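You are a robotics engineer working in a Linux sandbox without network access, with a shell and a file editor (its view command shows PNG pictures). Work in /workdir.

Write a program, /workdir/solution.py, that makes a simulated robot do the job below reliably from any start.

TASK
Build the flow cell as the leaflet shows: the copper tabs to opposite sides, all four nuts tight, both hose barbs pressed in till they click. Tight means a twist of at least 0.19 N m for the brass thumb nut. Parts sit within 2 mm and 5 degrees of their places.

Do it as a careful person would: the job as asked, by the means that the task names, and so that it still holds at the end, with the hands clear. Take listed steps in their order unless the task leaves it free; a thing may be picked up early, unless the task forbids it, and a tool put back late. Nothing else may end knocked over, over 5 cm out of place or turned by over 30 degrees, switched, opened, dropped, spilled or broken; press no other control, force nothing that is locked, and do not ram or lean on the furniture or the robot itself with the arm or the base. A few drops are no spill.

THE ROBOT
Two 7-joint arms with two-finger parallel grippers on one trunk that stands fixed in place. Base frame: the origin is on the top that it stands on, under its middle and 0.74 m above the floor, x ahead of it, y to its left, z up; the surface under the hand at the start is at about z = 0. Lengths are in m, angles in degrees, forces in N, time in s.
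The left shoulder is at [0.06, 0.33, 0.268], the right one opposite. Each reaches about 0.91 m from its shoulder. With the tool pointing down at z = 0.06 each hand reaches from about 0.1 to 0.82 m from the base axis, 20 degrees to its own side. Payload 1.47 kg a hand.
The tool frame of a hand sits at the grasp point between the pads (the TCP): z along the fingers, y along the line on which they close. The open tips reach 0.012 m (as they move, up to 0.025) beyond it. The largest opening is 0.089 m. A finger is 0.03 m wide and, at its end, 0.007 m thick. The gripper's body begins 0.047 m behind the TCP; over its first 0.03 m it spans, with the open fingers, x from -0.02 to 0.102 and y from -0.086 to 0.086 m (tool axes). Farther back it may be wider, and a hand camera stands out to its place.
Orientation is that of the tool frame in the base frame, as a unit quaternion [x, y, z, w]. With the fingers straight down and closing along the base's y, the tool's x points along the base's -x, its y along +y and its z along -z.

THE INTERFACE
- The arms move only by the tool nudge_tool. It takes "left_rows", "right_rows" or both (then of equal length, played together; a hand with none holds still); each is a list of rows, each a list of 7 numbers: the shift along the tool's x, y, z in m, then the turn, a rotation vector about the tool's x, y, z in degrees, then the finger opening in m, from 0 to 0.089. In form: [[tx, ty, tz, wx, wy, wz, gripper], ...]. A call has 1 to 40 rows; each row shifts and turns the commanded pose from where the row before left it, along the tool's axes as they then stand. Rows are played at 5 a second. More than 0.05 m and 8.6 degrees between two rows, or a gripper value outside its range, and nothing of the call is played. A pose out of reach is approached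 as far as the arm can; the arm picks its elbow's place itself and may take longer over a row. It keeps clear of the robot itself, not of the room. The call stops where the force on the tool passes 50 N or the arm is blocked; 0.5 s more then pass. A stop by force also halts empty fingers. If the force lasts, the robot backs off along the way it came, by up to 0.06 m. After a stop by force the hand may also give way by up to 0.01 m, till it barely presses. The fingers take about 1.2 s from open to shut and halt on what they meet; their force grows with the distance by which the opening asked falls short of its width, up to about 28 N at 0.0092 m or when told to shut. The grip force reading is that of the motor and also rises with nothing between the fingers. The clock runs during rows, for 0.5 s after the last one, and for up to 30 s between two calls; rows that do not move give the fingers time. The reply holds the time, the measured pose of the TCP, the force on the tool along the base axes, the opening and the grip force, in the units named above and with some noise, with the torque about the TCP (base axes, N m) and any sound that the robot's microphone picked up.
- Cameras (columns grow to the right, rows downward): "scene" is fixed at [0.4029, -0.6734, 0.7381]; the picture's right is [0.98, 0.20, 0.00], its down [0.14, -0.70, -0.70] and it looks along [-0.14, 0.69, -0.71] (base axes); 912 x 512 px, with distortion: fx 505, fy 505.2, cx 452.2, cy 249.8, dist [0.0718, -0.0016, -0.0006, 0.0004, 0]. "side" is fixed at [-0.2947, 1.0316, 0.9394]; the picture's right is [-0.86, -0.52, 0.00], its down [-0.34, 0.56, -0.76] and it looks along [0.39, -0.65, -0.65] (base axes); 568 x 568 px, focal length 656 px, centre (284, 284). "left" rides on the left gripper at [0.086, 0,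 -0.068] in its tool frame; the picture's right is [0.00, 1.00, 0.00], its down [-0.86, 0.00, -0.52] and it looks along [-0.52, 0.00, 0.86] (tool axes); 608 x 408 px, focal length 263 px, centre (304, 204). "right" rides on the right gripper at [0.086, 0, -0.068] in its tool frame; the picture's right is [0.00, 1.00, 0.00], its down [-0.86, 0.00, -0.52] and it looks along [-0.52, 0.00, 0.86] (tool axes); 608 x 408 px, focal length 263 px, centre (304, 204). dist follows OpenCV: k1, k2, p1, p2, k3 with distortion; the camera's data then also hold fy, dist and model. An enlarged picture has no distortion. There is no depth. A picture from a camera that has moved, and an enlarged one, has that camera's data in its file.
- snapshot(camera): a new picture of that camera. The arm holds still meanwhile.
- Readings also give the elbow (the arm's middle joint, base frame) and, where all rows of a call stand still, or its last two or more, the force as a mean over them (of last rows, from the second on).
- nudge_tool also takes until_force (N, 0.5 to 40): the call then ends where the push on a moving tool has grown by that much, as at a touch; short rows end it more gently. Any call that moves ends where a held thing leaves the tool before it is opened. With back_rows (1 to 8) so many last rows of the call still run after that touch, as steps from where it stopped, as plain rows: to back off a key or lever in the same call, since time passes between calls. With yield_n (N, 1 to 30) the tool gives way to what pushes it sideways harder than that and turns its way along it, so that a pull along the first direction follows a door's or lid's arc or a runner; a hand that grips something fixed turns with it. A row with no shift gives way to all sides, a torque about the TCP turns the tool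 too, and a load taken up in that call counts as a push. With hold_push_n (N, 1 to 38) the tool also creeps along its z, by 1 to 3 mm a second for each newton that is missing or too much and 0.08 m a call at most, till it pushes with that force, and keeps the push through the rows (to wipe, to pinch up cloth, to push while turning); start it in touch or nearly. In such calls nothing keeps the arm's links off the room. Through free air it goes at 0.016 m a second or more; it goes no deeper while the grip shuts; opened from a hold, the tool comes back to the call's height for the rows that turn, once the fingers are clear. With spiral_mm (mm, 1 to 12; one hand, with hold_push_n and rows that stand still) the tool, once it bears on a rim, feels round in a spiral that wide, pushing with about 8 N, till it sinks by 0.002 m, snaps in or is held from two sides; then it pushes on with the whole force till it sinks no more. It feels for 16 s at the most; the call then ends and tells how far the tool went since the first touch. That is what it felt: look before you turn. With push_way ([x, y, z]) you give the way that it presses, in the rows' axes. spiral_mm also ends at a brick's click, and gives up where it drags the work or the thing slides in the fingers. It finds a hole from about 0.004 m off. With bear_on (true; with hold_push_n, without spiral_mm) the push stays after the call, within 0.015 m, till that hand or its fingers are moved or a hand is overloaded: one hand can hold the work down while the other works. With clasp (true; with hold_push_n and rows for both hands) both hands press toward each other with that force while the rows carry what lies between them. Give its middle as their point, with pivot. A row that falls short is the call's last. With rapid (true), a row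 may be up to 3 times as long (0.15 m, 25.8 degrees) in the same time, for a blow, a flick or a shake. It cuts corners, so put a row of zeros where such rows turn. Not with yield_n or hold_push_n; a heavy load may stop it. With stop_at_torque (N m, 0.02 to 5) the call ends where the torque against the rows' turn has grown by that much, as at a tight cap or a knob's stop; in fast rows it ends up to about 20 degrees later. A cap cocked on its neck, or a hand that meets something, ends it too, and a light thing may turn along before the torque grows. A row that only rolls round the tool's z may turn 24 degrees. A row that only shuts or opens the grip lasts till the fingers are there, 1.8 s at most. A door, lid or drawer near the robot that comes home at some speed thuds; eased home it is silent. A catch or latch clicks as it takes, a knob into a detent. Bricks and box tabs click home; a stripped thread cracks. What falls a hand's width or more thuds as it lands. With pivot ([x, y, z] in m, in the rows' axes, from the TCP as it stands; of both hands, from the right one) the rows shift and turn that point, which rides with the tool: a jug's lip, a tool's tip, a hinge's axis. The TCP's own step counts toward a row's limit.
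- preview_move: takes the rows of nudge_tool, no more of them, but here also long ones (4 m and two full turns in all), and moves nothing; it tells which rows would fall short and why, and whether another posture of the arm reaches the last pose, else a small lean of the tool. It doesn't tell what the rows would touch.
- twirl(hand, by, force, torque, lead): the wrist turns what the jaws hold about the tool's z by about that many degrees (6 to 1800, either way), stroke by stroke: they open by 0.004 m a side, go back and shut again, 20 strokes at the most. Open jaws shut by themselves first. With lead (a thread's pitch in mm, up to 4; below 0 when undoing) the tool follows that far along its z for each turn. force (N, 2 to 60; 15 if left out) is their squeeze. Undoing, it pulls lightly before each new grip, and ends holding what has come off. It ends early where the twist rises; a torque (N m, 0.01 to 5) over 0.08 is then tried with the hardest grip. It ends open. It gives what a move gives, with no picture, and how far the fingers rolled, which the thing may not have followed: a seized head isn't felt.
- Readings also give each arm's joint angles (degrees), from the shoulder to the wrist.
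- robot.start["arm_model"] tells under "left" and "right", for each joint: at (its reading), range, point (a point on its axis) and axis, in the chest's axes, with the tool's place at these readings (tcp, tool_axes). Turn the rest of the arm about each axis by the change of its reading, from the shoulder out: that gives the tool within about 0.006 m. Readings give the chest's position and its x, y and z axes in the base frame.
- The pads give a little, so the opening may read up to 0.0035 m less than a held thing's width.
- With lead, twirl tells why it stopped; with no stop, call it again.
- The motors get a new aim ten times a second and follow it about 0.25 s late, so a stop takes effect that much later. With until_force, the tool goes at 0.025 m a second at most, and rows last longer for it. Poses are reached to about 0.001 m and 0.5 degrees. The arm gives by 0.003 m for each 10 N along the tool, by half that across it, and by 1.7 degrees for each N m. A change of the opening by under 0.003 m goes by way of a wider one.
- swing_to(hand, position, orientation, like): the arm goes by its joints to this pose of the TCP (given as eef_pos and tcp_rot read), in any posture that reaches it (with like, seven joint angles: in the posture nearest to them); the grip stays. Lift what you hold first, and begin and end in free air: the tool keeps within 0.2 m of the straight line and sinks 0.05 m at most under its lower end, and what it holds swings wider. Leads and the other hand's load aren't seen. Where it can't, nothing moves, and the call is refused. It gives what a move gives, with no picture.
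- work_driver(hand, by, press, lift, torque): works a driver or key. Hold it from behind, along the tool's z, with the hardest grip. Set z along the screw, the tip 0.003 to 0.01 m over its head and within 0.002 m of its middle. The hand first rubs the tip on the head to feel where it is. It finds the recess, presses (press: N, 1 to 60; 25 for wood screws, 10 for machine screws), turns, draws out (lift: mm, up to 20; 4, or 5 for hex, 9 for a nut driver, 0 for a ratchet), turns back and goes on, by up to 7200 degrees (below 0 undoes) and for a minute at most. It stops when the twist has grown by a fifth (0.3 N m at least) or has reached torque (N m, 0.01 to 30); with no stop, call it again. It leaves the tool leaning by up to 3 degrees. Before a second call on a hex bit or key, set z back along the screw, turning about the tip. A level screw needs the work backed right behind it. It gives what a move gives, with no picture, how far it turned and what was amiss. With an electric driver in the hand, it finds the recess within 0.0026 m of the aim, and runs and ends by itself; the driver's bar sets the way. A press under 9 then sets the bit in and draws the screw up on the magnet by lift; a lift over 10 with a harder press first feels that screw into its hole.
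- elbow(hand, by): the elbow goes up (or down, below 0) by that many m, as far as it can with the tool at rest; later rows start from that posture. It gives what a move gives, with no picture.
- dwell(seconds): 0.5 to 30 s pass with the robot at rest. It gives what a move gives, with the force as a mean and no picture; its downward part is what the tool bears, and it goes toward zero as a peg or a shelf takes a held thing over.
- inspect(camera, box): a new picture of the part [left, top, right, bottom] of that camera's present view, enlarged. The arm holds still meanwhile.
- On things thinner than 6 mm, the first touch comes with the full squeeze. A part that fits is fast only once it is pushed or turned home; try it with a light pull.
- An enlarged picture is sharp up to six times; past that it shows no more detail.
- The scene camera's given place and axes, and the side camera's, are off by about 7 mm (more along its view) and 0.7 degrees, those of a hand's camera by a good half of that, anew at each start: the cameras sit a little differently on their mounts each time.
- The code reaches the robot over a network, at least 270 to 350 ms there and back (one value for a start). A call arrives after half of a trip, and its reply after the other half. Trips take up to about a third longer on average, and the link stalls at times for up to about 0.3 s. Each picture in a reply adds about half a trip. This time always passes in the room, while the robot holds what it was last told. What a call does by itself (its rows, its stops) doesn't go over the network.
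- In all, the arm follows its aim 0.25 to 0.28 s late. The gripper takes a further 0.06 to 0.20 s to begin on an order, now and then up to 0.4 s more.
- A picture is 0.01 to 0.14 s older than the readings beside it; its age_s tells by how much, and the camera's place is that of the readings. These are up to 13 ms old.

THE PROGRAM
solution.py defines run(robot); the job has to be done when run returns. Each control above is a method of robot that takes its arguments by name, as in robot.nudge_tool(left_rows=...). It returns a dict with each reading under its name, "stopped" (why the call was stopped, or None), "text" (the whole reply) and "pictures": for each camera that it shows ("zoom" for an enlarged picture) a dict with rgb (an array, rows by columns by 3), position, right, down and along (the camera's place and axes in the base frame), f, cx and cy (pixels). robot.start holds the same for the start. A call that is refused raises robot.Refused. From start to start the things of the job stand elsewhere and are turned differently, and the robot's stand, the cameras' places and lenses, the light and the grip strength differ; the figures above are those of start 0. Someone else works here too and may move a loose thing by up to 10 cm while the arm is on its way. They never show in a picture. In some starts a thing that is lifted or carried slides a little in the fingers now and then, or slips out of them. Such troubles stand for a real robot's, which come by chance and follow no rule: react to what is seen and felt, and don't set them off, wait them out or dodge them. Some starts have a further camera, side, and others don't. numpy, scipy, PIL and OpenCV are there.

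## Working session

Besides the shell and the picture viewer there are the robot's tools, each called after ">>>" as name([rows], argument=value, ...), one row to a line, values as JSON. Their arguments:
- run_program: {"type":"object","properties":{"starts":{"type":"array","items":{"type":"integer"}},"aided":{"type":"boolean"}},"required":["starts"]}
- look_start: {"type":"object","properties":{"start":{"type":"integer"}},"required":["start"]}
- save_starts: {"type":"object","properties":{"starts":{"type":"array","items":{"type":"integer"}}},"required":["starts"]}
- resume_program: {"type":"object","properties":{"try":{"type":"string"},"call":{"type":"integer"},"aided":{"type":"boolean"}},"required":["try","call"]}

Start 0 reads:
time: 0.0
left_eef_pos: [0.4632, 0.4532, 0.326]
left_tcp_rot: [0.0, 1.0, 0.0, 0.0]
left_ft_force: [-0.4, 1.4, -0.2]
left_wrist_torque: [-0.01, 0.01, 0.04]
left_gripper_width: 0.0888
left_gripper_force: 0.1
left_joint angles: [-60.8, -14.8, 38.4, 112.6, 9.3, 79.2, 154.9]
left_elbow: [0.0722, 0.2829, 0.5613]
right_eef_pos: [0.4623, 0.0209, 0.33]
right_tcp_rot: [0.0, 1.0, 0.0, 0.0]
right_ft_force: [0.1, 0.0, 0.6]
right_wrist_torque: [-0.02, 0.03, 0.01]
right_gripper_width: 0.0888
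right_gripper_force: 0.0
right_joint angles: [33.9, 11.2, 8.2, 86.5, -1.6, 82.4, -137.8]
right_elbow: [0.1472, -0.2634, 0.5445]
chest position: [0.0002, -0.0001, 0.268]
chest axes: [[1.0, 0.0, 0.0], [0.0, 1.0, 0.0], [0.0, 0.0, 1.0]]
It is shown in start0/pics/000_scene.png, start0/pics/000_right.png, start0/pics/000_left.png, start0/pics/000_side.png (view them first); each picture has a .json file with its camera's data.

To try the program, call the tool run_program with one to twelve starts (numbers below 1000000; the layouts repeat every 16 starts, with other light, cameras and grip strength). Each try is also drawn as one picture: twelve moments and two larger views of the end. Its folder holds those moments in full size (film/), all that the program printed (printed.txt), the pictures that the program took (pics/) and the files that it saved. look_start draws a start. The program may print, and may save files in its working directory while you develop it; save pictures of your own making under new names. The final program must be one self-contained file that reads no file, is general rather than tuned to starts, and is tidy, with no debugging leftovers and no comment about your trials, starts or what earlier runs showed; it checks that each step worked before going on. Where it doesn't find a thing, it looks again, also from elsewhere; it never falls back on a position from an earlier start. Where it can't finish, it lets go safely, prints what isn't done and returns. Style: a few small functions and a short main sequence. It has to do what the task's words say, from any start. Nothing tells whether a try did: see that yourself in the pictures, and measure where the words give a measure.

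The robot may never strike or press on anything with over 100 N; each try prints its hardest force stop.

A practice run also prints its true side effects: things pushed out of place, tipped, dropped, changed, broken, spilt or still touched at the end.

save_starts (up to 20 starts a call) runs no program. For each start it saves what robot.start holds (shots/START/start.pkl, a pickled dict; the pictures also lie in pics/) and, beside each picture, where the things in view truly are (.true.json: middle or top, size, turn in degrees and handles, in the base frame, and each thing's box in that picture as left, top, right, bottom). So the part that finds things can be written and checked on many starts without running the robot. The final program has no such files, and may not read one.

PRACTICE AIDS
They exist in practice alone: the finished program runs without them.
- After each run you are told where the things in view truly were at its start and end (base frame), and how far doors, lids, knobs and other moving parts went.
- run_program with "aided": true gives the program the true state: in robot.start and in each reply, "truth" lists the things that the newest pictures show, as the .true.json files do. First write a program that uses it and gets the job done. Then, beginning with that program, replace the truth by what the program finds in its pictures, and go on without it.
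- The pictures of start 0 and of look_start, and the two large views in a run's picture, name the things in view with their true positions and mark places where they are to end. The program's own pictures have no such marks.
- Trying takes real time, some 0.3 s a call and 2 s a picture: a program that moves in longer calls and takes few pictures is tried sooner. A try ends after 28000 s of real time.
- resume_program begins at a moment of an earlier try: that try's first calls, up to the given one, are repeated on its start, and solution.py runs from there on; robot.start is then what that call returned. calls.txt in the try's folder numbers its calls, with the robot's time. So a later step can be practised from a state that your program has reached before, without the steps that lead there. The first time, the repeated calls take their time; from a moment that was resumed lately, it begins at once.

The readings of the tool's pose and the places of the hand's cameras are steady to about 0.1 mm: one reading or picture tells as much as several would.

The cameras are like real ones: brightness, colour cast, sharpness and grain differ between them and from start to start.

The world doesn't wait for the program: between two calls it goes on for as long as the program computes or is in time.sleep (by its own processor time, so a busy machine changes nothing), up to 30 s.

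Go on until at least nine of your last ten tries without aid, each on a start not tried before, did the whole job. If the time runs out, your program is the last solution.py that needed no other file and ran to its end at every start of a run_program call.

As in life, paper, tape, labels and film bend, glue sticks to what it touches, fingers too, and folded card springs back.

```bash
cd /workdir; ls -laR . | head -50; for f in start0/pics/*.json; do echo $f; cat $f; echo; done; nproc; free -g; python3 -V
```

```text
.:
total 16
drwxr-xr-x  4 agent agent 4096 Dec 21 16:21 .
drwxr-xr-x 22 root  root  4096 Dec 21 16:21 ..
drwxr-xr-x  2 agent agent 4096 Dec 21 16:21 pics
drwxr-xr-x  3 agent agent 4096 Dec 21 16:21 start0

./pics:
total 8
drwxr-xr-x 2 agent agent 4096 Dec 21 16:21 .
drwxr-xr-x 4 agent agent 4096 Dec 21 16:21 ..

./start0:
total 12
drwxr-xr-x 3 agent agent 4096 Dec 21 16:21 .
drwxr-xr-x 4 agent agent 4096 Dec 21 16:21 ..
drwxr-xr-x 2 agent agent 4096 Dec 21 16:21 pics

./start0/pics:
total 1712
drwxr-xr-x 2 agent agent   4096 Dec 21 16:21 .
drwxr-xr-x 3 agent agent   4096 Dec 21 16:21 ..
-rw-r--r-- 1 agent agent    197 Jan  1  1970 000_left.json
-rw-r--r-- 1 agent agent 314356 Jan  1  1970 000_left.png
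-rw-r--r-- 1 agent agent    194 Jan  1  1970 000_right.json
-rw-r--r-- 1 agent agent 355632 Jan  1  1970 000_right.png
-rw-r--r-- 1 agent agent    275 Jan  1  1970 000_scene.json
-rw-r--r-- 1 agent agent 567003 Jan  1  1970 000_scene.png
-rw-r--r-- 1 agent agent    198 Jan  1  1970 000_side.json
-rw-r--r-- 1 agent agent 485335 Jan  1  1970 000_side.png
start0/pics/000_left.json
{"position": [0.3762, 0.4529, 0.3934], "right": [-0.0005, 1.0, -0.0009], "down": [0.8561, 0.0008, 0.5168], "along": [0.5168, -0.0006, -0.8561], "f": 263.4, "cx": 304.0, "cy": 204.0, "age_s": 0.042}
start0/pics/000_right.json
{"position": [0.3755, 0.0209, 0.3985], "right": [-0.0, 1.0, -0.0006], "down": [0.8561, 0.0003, 0.5168], "along": [0.5168, -0.0005, -0.8561], "f": 263.4, "cx": 304.0, "cy": 204.0, "age_s": 0.013}
start0/pics/000_scene.json
{"position": [0.4029, -0.6734, 0.7381], "right": [0.9806, 0.1962, 0.0], "down": [0.14, -0.6995, -0.7008], "along": [-0.1375, 0.6872, -0.7133], "f": 505.0, "cx": 452.2, "cy": 249.8, "fy": 505.2, "dist": [0.0718, -0.0016, -0.0006, 0.0004, 0], "model": "radial", "age_s": 0.026}
start0/pics/000_side.json
{"position": [-0.2947, 1.0316, 0.9394], "right": [-0.856, -0.5171, 0.0], "down": [-0.337, 0.5578, -0.7585], "along": [0.3922, -0.6492, -0.6517], "f": 656.2, "cx": 284.0, "cy": 284.0, "age_s": 0.019}
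2
               total        used        free      shared  buff/cache   available
Mem:               3           0           3           0           0           3
Swap:              0           0           0
Python 3.13.15
```

View /workdir/start0/pics/000_scene.png

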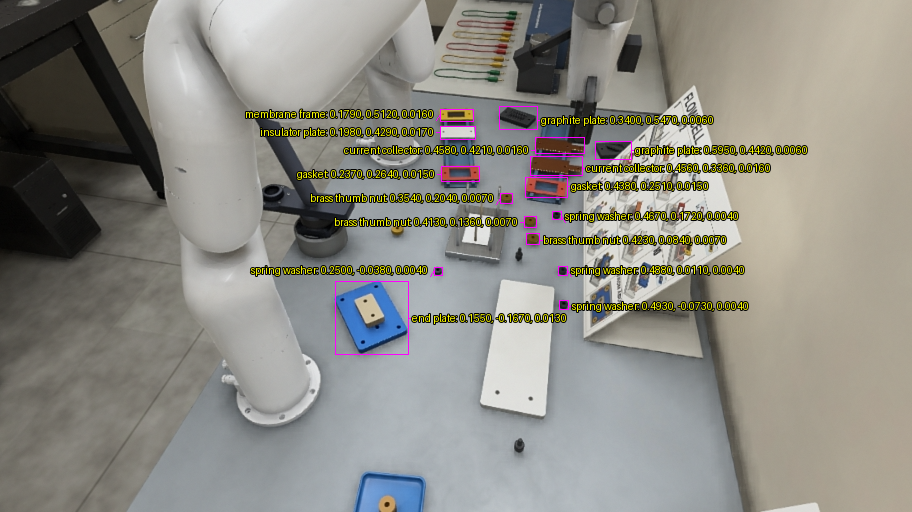

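View /workdir/start0/pics/000_right.png

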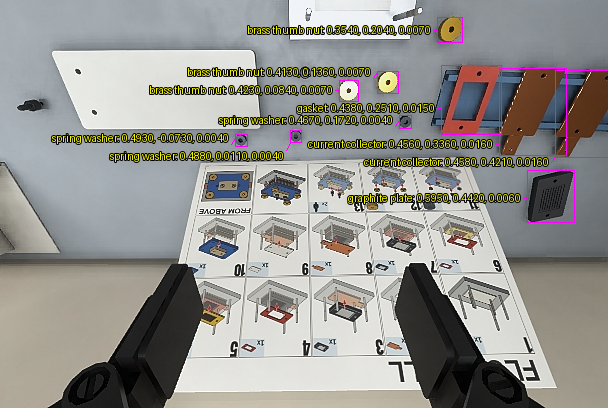

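View /workdir/start0/pics/000_left.png

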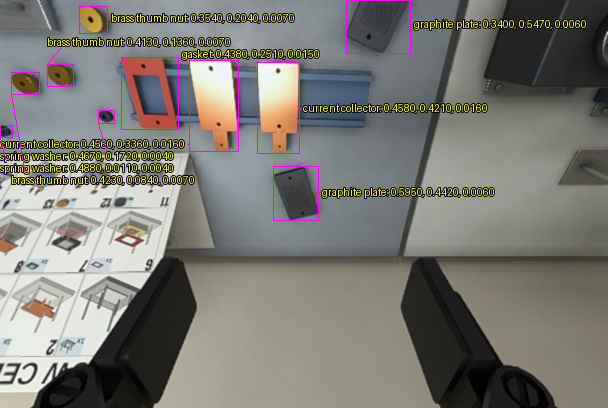

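View /workdir/start0/pics/000_side.png

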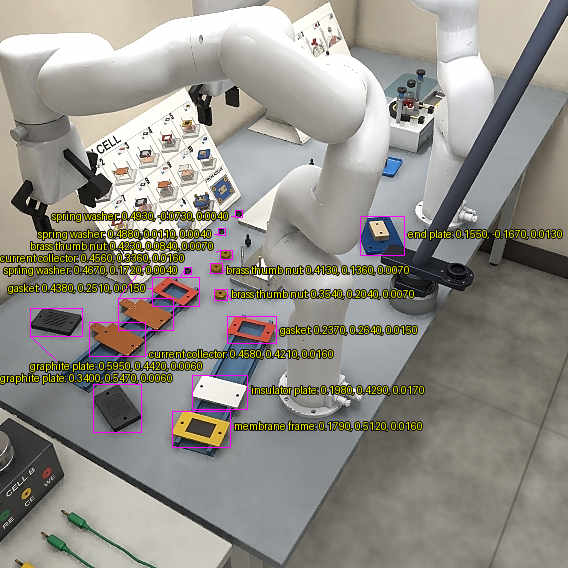

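>>> save_starts(starts=[0,1,2,3,4,5,6,7,8,9,10,11,12,13,14,15])

```text
shots/0: start.pkl, pics/000_scene.true.json, pics/000_right.true.json, pics/000_left.true.json, pics/000_side.true.json
shots/1: start.pkl, pics/000_scene.true.json, pics/000_right.true.json, pics/000_left.true.json, pics/000_side.true.json
shots/2: start.pkl, pics/000_scene.true.json, pics/000_right.true.json, pics/000_left.true.json, pics/000_side.true.json
shots/3: start.pkl, pics/000_scene.true.json, pics/000_right.true.json, pics/000_left.true.json, pics/000_side.true.json
shots/4: start.pkl, pics/000_scene.true.json, pics/000_right.true.json, pics/000_left.true.json, pics/000_side.true.json
shots/5: start.pkl, pics/000_scene.true.json, pics/000_right.true.json, pics/000_left.true.json, pics/000_side.true.json
shots/6: start.pkl, pics/000_scene.true.json, pics/000_right.true.json, pics/000_left.true.json, pics/000_side.true.json
shots/7: start.pkl, pics/000_scene.true.json, pics/000_right.true.json, pics/000_left.true.json, pics/000_side.true.json
shots/8: start.pkl, pics/000_scene.true.json, pics/000_right.true.json, pics/000_left.true.json, pics/000_side.true.json
shots/9: start.pkl, pics/000_scene.true.json, pics/000_right.true.json, pics/000_left.true.json, pics/000_side.true.json
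shots/10: start.pkl, pics/000_scene.true.json, pics/000_right.true.json, pics/000_left.true.json, pics/000_side.true.json
shots/11: start.pkl, pics/000_scene.true.json, pics/000_right.true.json, pics/000_left.true.json, pics/000_side.true.json
shots/12: start.pkl, pics/000_scene.true.json, pics/000_right.true.json, pics/000_left.true.json, pics/000_side.true.json
shots/13: start.pkl, pics/000_scene.true.json, pics/000_right.true.json, pics/000_left.true.json, pics/000_side.true.json
shots/14: start.pkl, pics/000_scene.true.json, pics/000_right.true.json, pics/000_left.true.json, pics/000_side.true.json
shots/15: start.pkl, pics/000_scene.true.json, pics/000_right.true.json, pics/000_left.true.json, pics/000_side.true.json
```

```bash
cd /workdir; ls shots/0 shots/0/pics; cat shots/0/pics/000_scene.true.json; echo; python3 -c "
import pickle
d=pickle.load(open('shots/0/start.pkl','rb'))
for k,v in d.items():
    if k=='pictures':
        for c,p in v.items(): print(c,{kk:(vv if kk!='rgb' else vv.shape) for kk,vv in p.items()})
    else: print(k,':',v)
"
```

```text
shots/0:
pics
start.pkl

shots/0/pics:
000_left.json
000_left.png
000_left.true.json
000_right.json
000_right.png
000_right.true.json
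000_scene.json
000_scene.png
000_scene.true.json
000_side.json
000_side.png
000_side.true.json
{"time_s": 0.0, "things": [{"name": "current collector", "centre": [0.458, 0.421, 0.016], "size": [0.118, 0.052, 0.003], "yaw": -2.0, "tilt": 0, "foot_top_z": [0.014, 0.017], "box": [535, 137, 584, 153]}, {"name": "graphite plate", "centre": [0.34, 0.547, 0.006], "size": [0.088, 0.052, 0.012], "yaw": 158.0, "tilt": 0, "foot_top_z": [0.0, 0.012], "box": [499, 106, 537, 129]}, {"name": "gasket", "centre": [0.438, 0.251, 0.015], "size": [0.088, 0.052, 0.002], "yaw": -2.0, "tilt": 0, "foot_top_z": [0.014, 0.017], "box": [525, 177, 567, 197]}, {"name": "membrane frame", "centre": [0.179, 0.512, 0.016], "size": [0.088, 0.052, 0.004], "yaw": 13.0, "tilt": 0, "foot_top_z": [0.014, 0.018], "box": [440, 109, 473, 121]}, {"name": "gasket", "centre": [0.237, 0.264, 0.015], "size": [0.088, 0.052, 0.002], "yaw": 13.0, "tilt": 0, "foot_top_z": [0.014, 0.017], "box": [441, 166, 479, 181]}, {"name": "graphite plate", "centre": [0.595, 0.442, 0.006], "size": [0.088, 0.052, 0.012], "yaw": -164.0, "tilt": 0, "foot_top_z": [0.0, 0.012], "box": [595, 141, 631, 159]}, {"name": "current collector", "centre": [0.456, 0.336, 0.016], "size": [0.118, 0.052, 0.003], "yaw": -2.0, "tilt": 0, "foot_top_z": [0.014, 0.017], "box": [530, 156, 582, 175]}, {"name": "insulator plate", "centre": [0.198, 0.429, 0.017], "size": [0.088, 0.052, 0.005], "yaw": 13.0, "tilt": 0, "foot_top_z": [0.014, 0.019], "box": [440, 126, 475, 139]}, {"name": "end plate", "centre": [0.155, -0.167, 0.013], "size": [0.13, 0.09, 0.026], "yaw": 130.0, "tilt": 0, "foot_top_z": [0.0, 0.026], "box": [335, 281, 408, 354]}, {"name": "spring washer", "centre": [0.467, 0.172, 0.004], "size": [0.016, 0.016, 0.008], "yaw": -32.0, "tilt": 0, "foot_top_z":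 [0.0, 0.008], "box": [552, 211, 561, 219]}, {"name": "spring washer", "centre": [0.488, 0.011, 0.004], "size": [0.016, 0.016, 0.008], "yaw": -104.0, "tilt": 0, "foot_top_z": [0.0, 0.008], "box": [558, 266, 567, 275]}, {"name": "spring washer", "centre": [0.493, -0.073, 0.004], "size": [0.016, 0.016, 0.008], "yaw": -111.0, "tilt": 0, "foot_top_z": [0.0, 0.008], "box": [559, 300, 568, 309]}, {"name": "spring washer", "centre": [0.25, -0.038, 0.004], "size": [0.016, 0.016, 0.008], "yaw": -32.0, "tilt": 0, "foot_top_z": [0.0, 0.008], "box": [434, 267, 442, 275]}, {"name": "brass thumb nut", "centre": [0.413, 0.136, 0.007], "size": [0.026, 0.026, 0.013], "yaw": 14.0, "tilt": 0, "foot_top_z": [0.0, 0.013], "box": [524, 216, 536, 227]}, {"name": "brass thumb nut", "centre": [0.354, 0.204, 0.007], "size": [0.026, 0.026, 0.013], "yaw": -172.0, "tilt": 0, "foot_top_z": [0.0, 0.013], "box": [500, 193, 512, 203]}, {"name": "brass thumb nut", "centre": [0.423, 0.084, 0.007], "size": [0.026, 0.026, 0.013], "yaw": 14.0, "tilt": 0, "foot_top_z": [0.0, 0.013], "box": [526, 233, 539, 244]}]}
stopped : None
text : time: 0.0
left_eef_pos: [0.4632, 0.4532, 0.326]
left_tcp_rot: [0.0, 1.0, 0.0, 0.0]
left_ft_force: [-0.4, 1.4, -0.2]
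left_wrist_torque: [-0.01, 0.01, 0.04]
left_gripper_width: 0.0888
left_gripper_force: 0.1
left_joint angles: [-60.8, -14.8, 38.4, 112.6, 9.3, 79.2, 154.9]
left_elbow: [0.0722, 0.2829, 0.5613]
right_eef_pos: [0.4623, 0.0209, 0.33]
right_tcp_rot: [0.0, 1.0, 0.0, 0.0]
right_ft_force: [0.1, 0.0, 0.6]
right_wrist_torque: [-0.02, 0.03, 0.01]
right_gripper_width: 0.0888
right_gripper_force: 0.0
right_joint angles: [33.9, 11.2, 8.2, 86.5, -1.6, 82.4, -137.8]
right_elbow: [0.1472, -0.2634, 0.5445]
chest position: [0.0002, -0.0001, 0.268]
chest axes: [[1.0, 0.0, 0.0], [0.0, 1.0, 0.0], [0.0, 0.0, 1.0]]
time : 0.0
left_eef_pos : [0.4632, 0.4532, 0.326]
left_tcp_rot : [0.0, 1.0, 0.0, 0.0]
left_ft_force : [-0.4, 1.4, -0.2]
left_wrist_torque : [-0.01, 0.01, 0.04]
left_gripper_width : 0.0888
left_gripper_force : 0.1
left_joint angles : [-60.8, -14.8, 38.4, 112.6, 9.3, 79.2, 154.9]
left_elbow : [0.0722, 0.2829, 0.5613]
right_eef_pos : [0.4623, 0.0209, 0.33]
right_tcp_rot : [0.0, 1.0, 0.0, 0.0]
right_ft_force : [0.1, 0.0, 0.6]
right_wrist_torque : [-0.02, 0.03, 0.01]
right_gripper_width : 0.0888
right_gripper_force : 0.0
right_joint angles : [33.9, 11.2, 8.2, 86.5, -1.6, 82.4, -137.8]
right_elbow : [0.1472, -0.2634, 0.5445]
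chest position : [0.0002, -0.0001, 0.268]
chest axes : [[1.0, 0.0, 0.0], [0.0, 1.0, 0.0], [0.0, 0.0, 1.0]]
scene {'position': array([ 0.4029, -0.6734,  0.7381]), 'right': array([0.9806, 0.1962, 0.    ]), 'down': array([ 0.14  , -0.6995, -0.7008]), 'along': array([-0.1375,  0.6872, -0.7133]), 'f': 505.0, 'cx': 452.2, 'cy': 249.8, 'fy': 505.2, 'dist': array([ 0.0718, -0.0016, -0.0006,  0.0004,  0.    ]), 'model': 'radial', 'age_s': 0.026, 'rgb': (512, 912, 3)}
right {'position': array([0.3755, 0.0209, 0.3985]), 'right': array([-0.e+00,  1.e+00, -6.e-04]), 'down': array([8.561e-01, 3.000e-04, 5.168e-01]), 'along': array([ 5.168e-01, -5.000e-04, -8.561e-01]), 'f': 263.4, 'cx': 304.0, 'cy': 204.0, 'age_s': 0.013, 'rgb': (408, 608, 3)}
left {'position': array([0.3762, 0.4529, 0.3934]), 'right': array([-5.e-04,  1.e+00, -9.e-04]), 'down': array([8.561e-01, 8.000e-04, 5.168e-01]), 'along': array([ 5.168e-01, -6.000e-04, -8.561e-01]), 'f': 263.4, 'cx': 304.0, 'cy': 204.0, 'age_s': 0.042, 'rgb': (408, 608, 3)}
side {'position': array([-0.2947,  1.0316,  0.9394]), 'right': array([-0.856 , -0.5171,  0.    ]), 'down': array([-0.337 ,  0.5578, -0.7585]), 'along': array([ 0.3922, -0.6492, -0.6517]), 'f': 656.2, 'cx': 284.0, 'cy': 284.0, 'age_s': 0.019, 'rgb': (568, 568, 3)}
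arm_model : {'left': {'at': [-60.84, -14.78, 38.42, 112.61, 9.3, 79.19, 154.88], 'range': [[-175.0, 175.0], [-116.0, 118.0], [-175.0, 175.0], [-3.0, 181.0], [-175.0, 175.0], [-95.0, 178.0], [-175.0, 175.0]], 'point': [[0.06, 0.33, 0.0], [0.06, 0.33, 0.0], [0.0236, 0.2647, 0.2833], [0.0715, 0.2836, 0.2938], [0.3944, 0.4211, 0.3048], [0.3944, 0.4211, 0.3048], [0.4632, 0.4533, 0.2078]], 'axis': [[0.0, 0.0, -1.0], [-0.8733, 0.4872, 0.0], [0.1243, 0.2228, -0.9669], [-0.3914, 0.9064, 0.1585], [-0.8895, -0.4169, 0.1873], [-0.4244, 0.9055, -0.0002], [-0.0002, 0.0001, 1.0]], 'slides': [False, False, False, False, False, False, False], 'tcp': [0.4632, 0.4533, 0.058], 'tool_axes': [[-1.0, 0.0001, -0.0002], [0.0001, 1.0, -0.0001], [0.0002, -0.0001, -1.0]]}, 'right': {'at': [33.89, 11.21, 8.24, 86.54, -1.61, 82.36, -137.81], 'range': [[-175.0, 175.0], [-116.0, 118.0], [-175.0, 175.0], [-3.0, 181.0], [-175.0, 175.0], [-95.0, 178.0], [-175.0, 175.0]], 'point': [[0.06, -0.33, 0.0], [0.06, -0.33, 0.0], [0.1073, -0.2982, 0.2874], [0.1454, -0.2636, 0.2773], [0.406, -0.0303, 0.3086], [0.406, -0.0303, 0.3086], [0.4623, 0.0208, 0.2116]], 'axis': [[0.0, 0.0, 1.0], [-0.5577, 0.8301, 0.0], [0.1614, 0.1085, 0.9809], [-0.6686, 0.7431, 0.0279], [0.7343, 0.6657, -0.1329], [-0.6716, 0.7409, -0.0001], [0.0001, 0.0, -1.0]], 'slides': [False, False, False, False, False, False, False], 'tcp': [0.4623, 0.0208, 0.0618], 'tool_axes': [[-1.0, 0.0, -0.0001], [0.0, 1.0, 0.0], [0.0001, 0.0, -1.0]]}}
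```

```bash
cd /workdir; mkdir -p v; cat > mont.py <<'E'
import sys, numpy as np
from PIL import Image, ImageDraw
def mont(files,out,cols,scale=1.0,labels=None):
    ims=[Image.open(f).convert('RGB') if isinstance(f,str) else Image.fromarray(f) for f in files]
    w=int(max(i.width for i in ims)*scale);h=int(max(i.height for i in ims)*scale)
    rows=(len(ims)+cols-1)//cols
    M=Image.new('RGB',(w*cols,h*rows))
    for k,i in enumerate(ims):
        i=i.resize((int(i.width*scale),int(i.height*scale)),Image.LANCZOS)
        d=ImageDraw.Draw(i); d.text((3,3),str(labels[k] if labels else (files[k][-40:] if isinstance(files[k],str) else k)),fill=(255,255,0))
        M.paste(i,((k%cols)*w,(k//cols)*h))
    M.save(out)
if __name__=='__main__':
    mont(sys.argv[4:],sys.argv[1],int(sys.argv[2]),float(sys.argv[3]))
E
python3 mont.py v/a.png 2 1 shots/{0,1,2,3,4,5}/pics/000_scene.png; python3 mont.py v/b.png 2 1 shots/{6,7,8,9,10,11}/pics/000_scene.png;python3 mont.py v/c.png 2 1 shots/{12,13,14,15}/pics/000_scene.png
```

```text
(no output)
```

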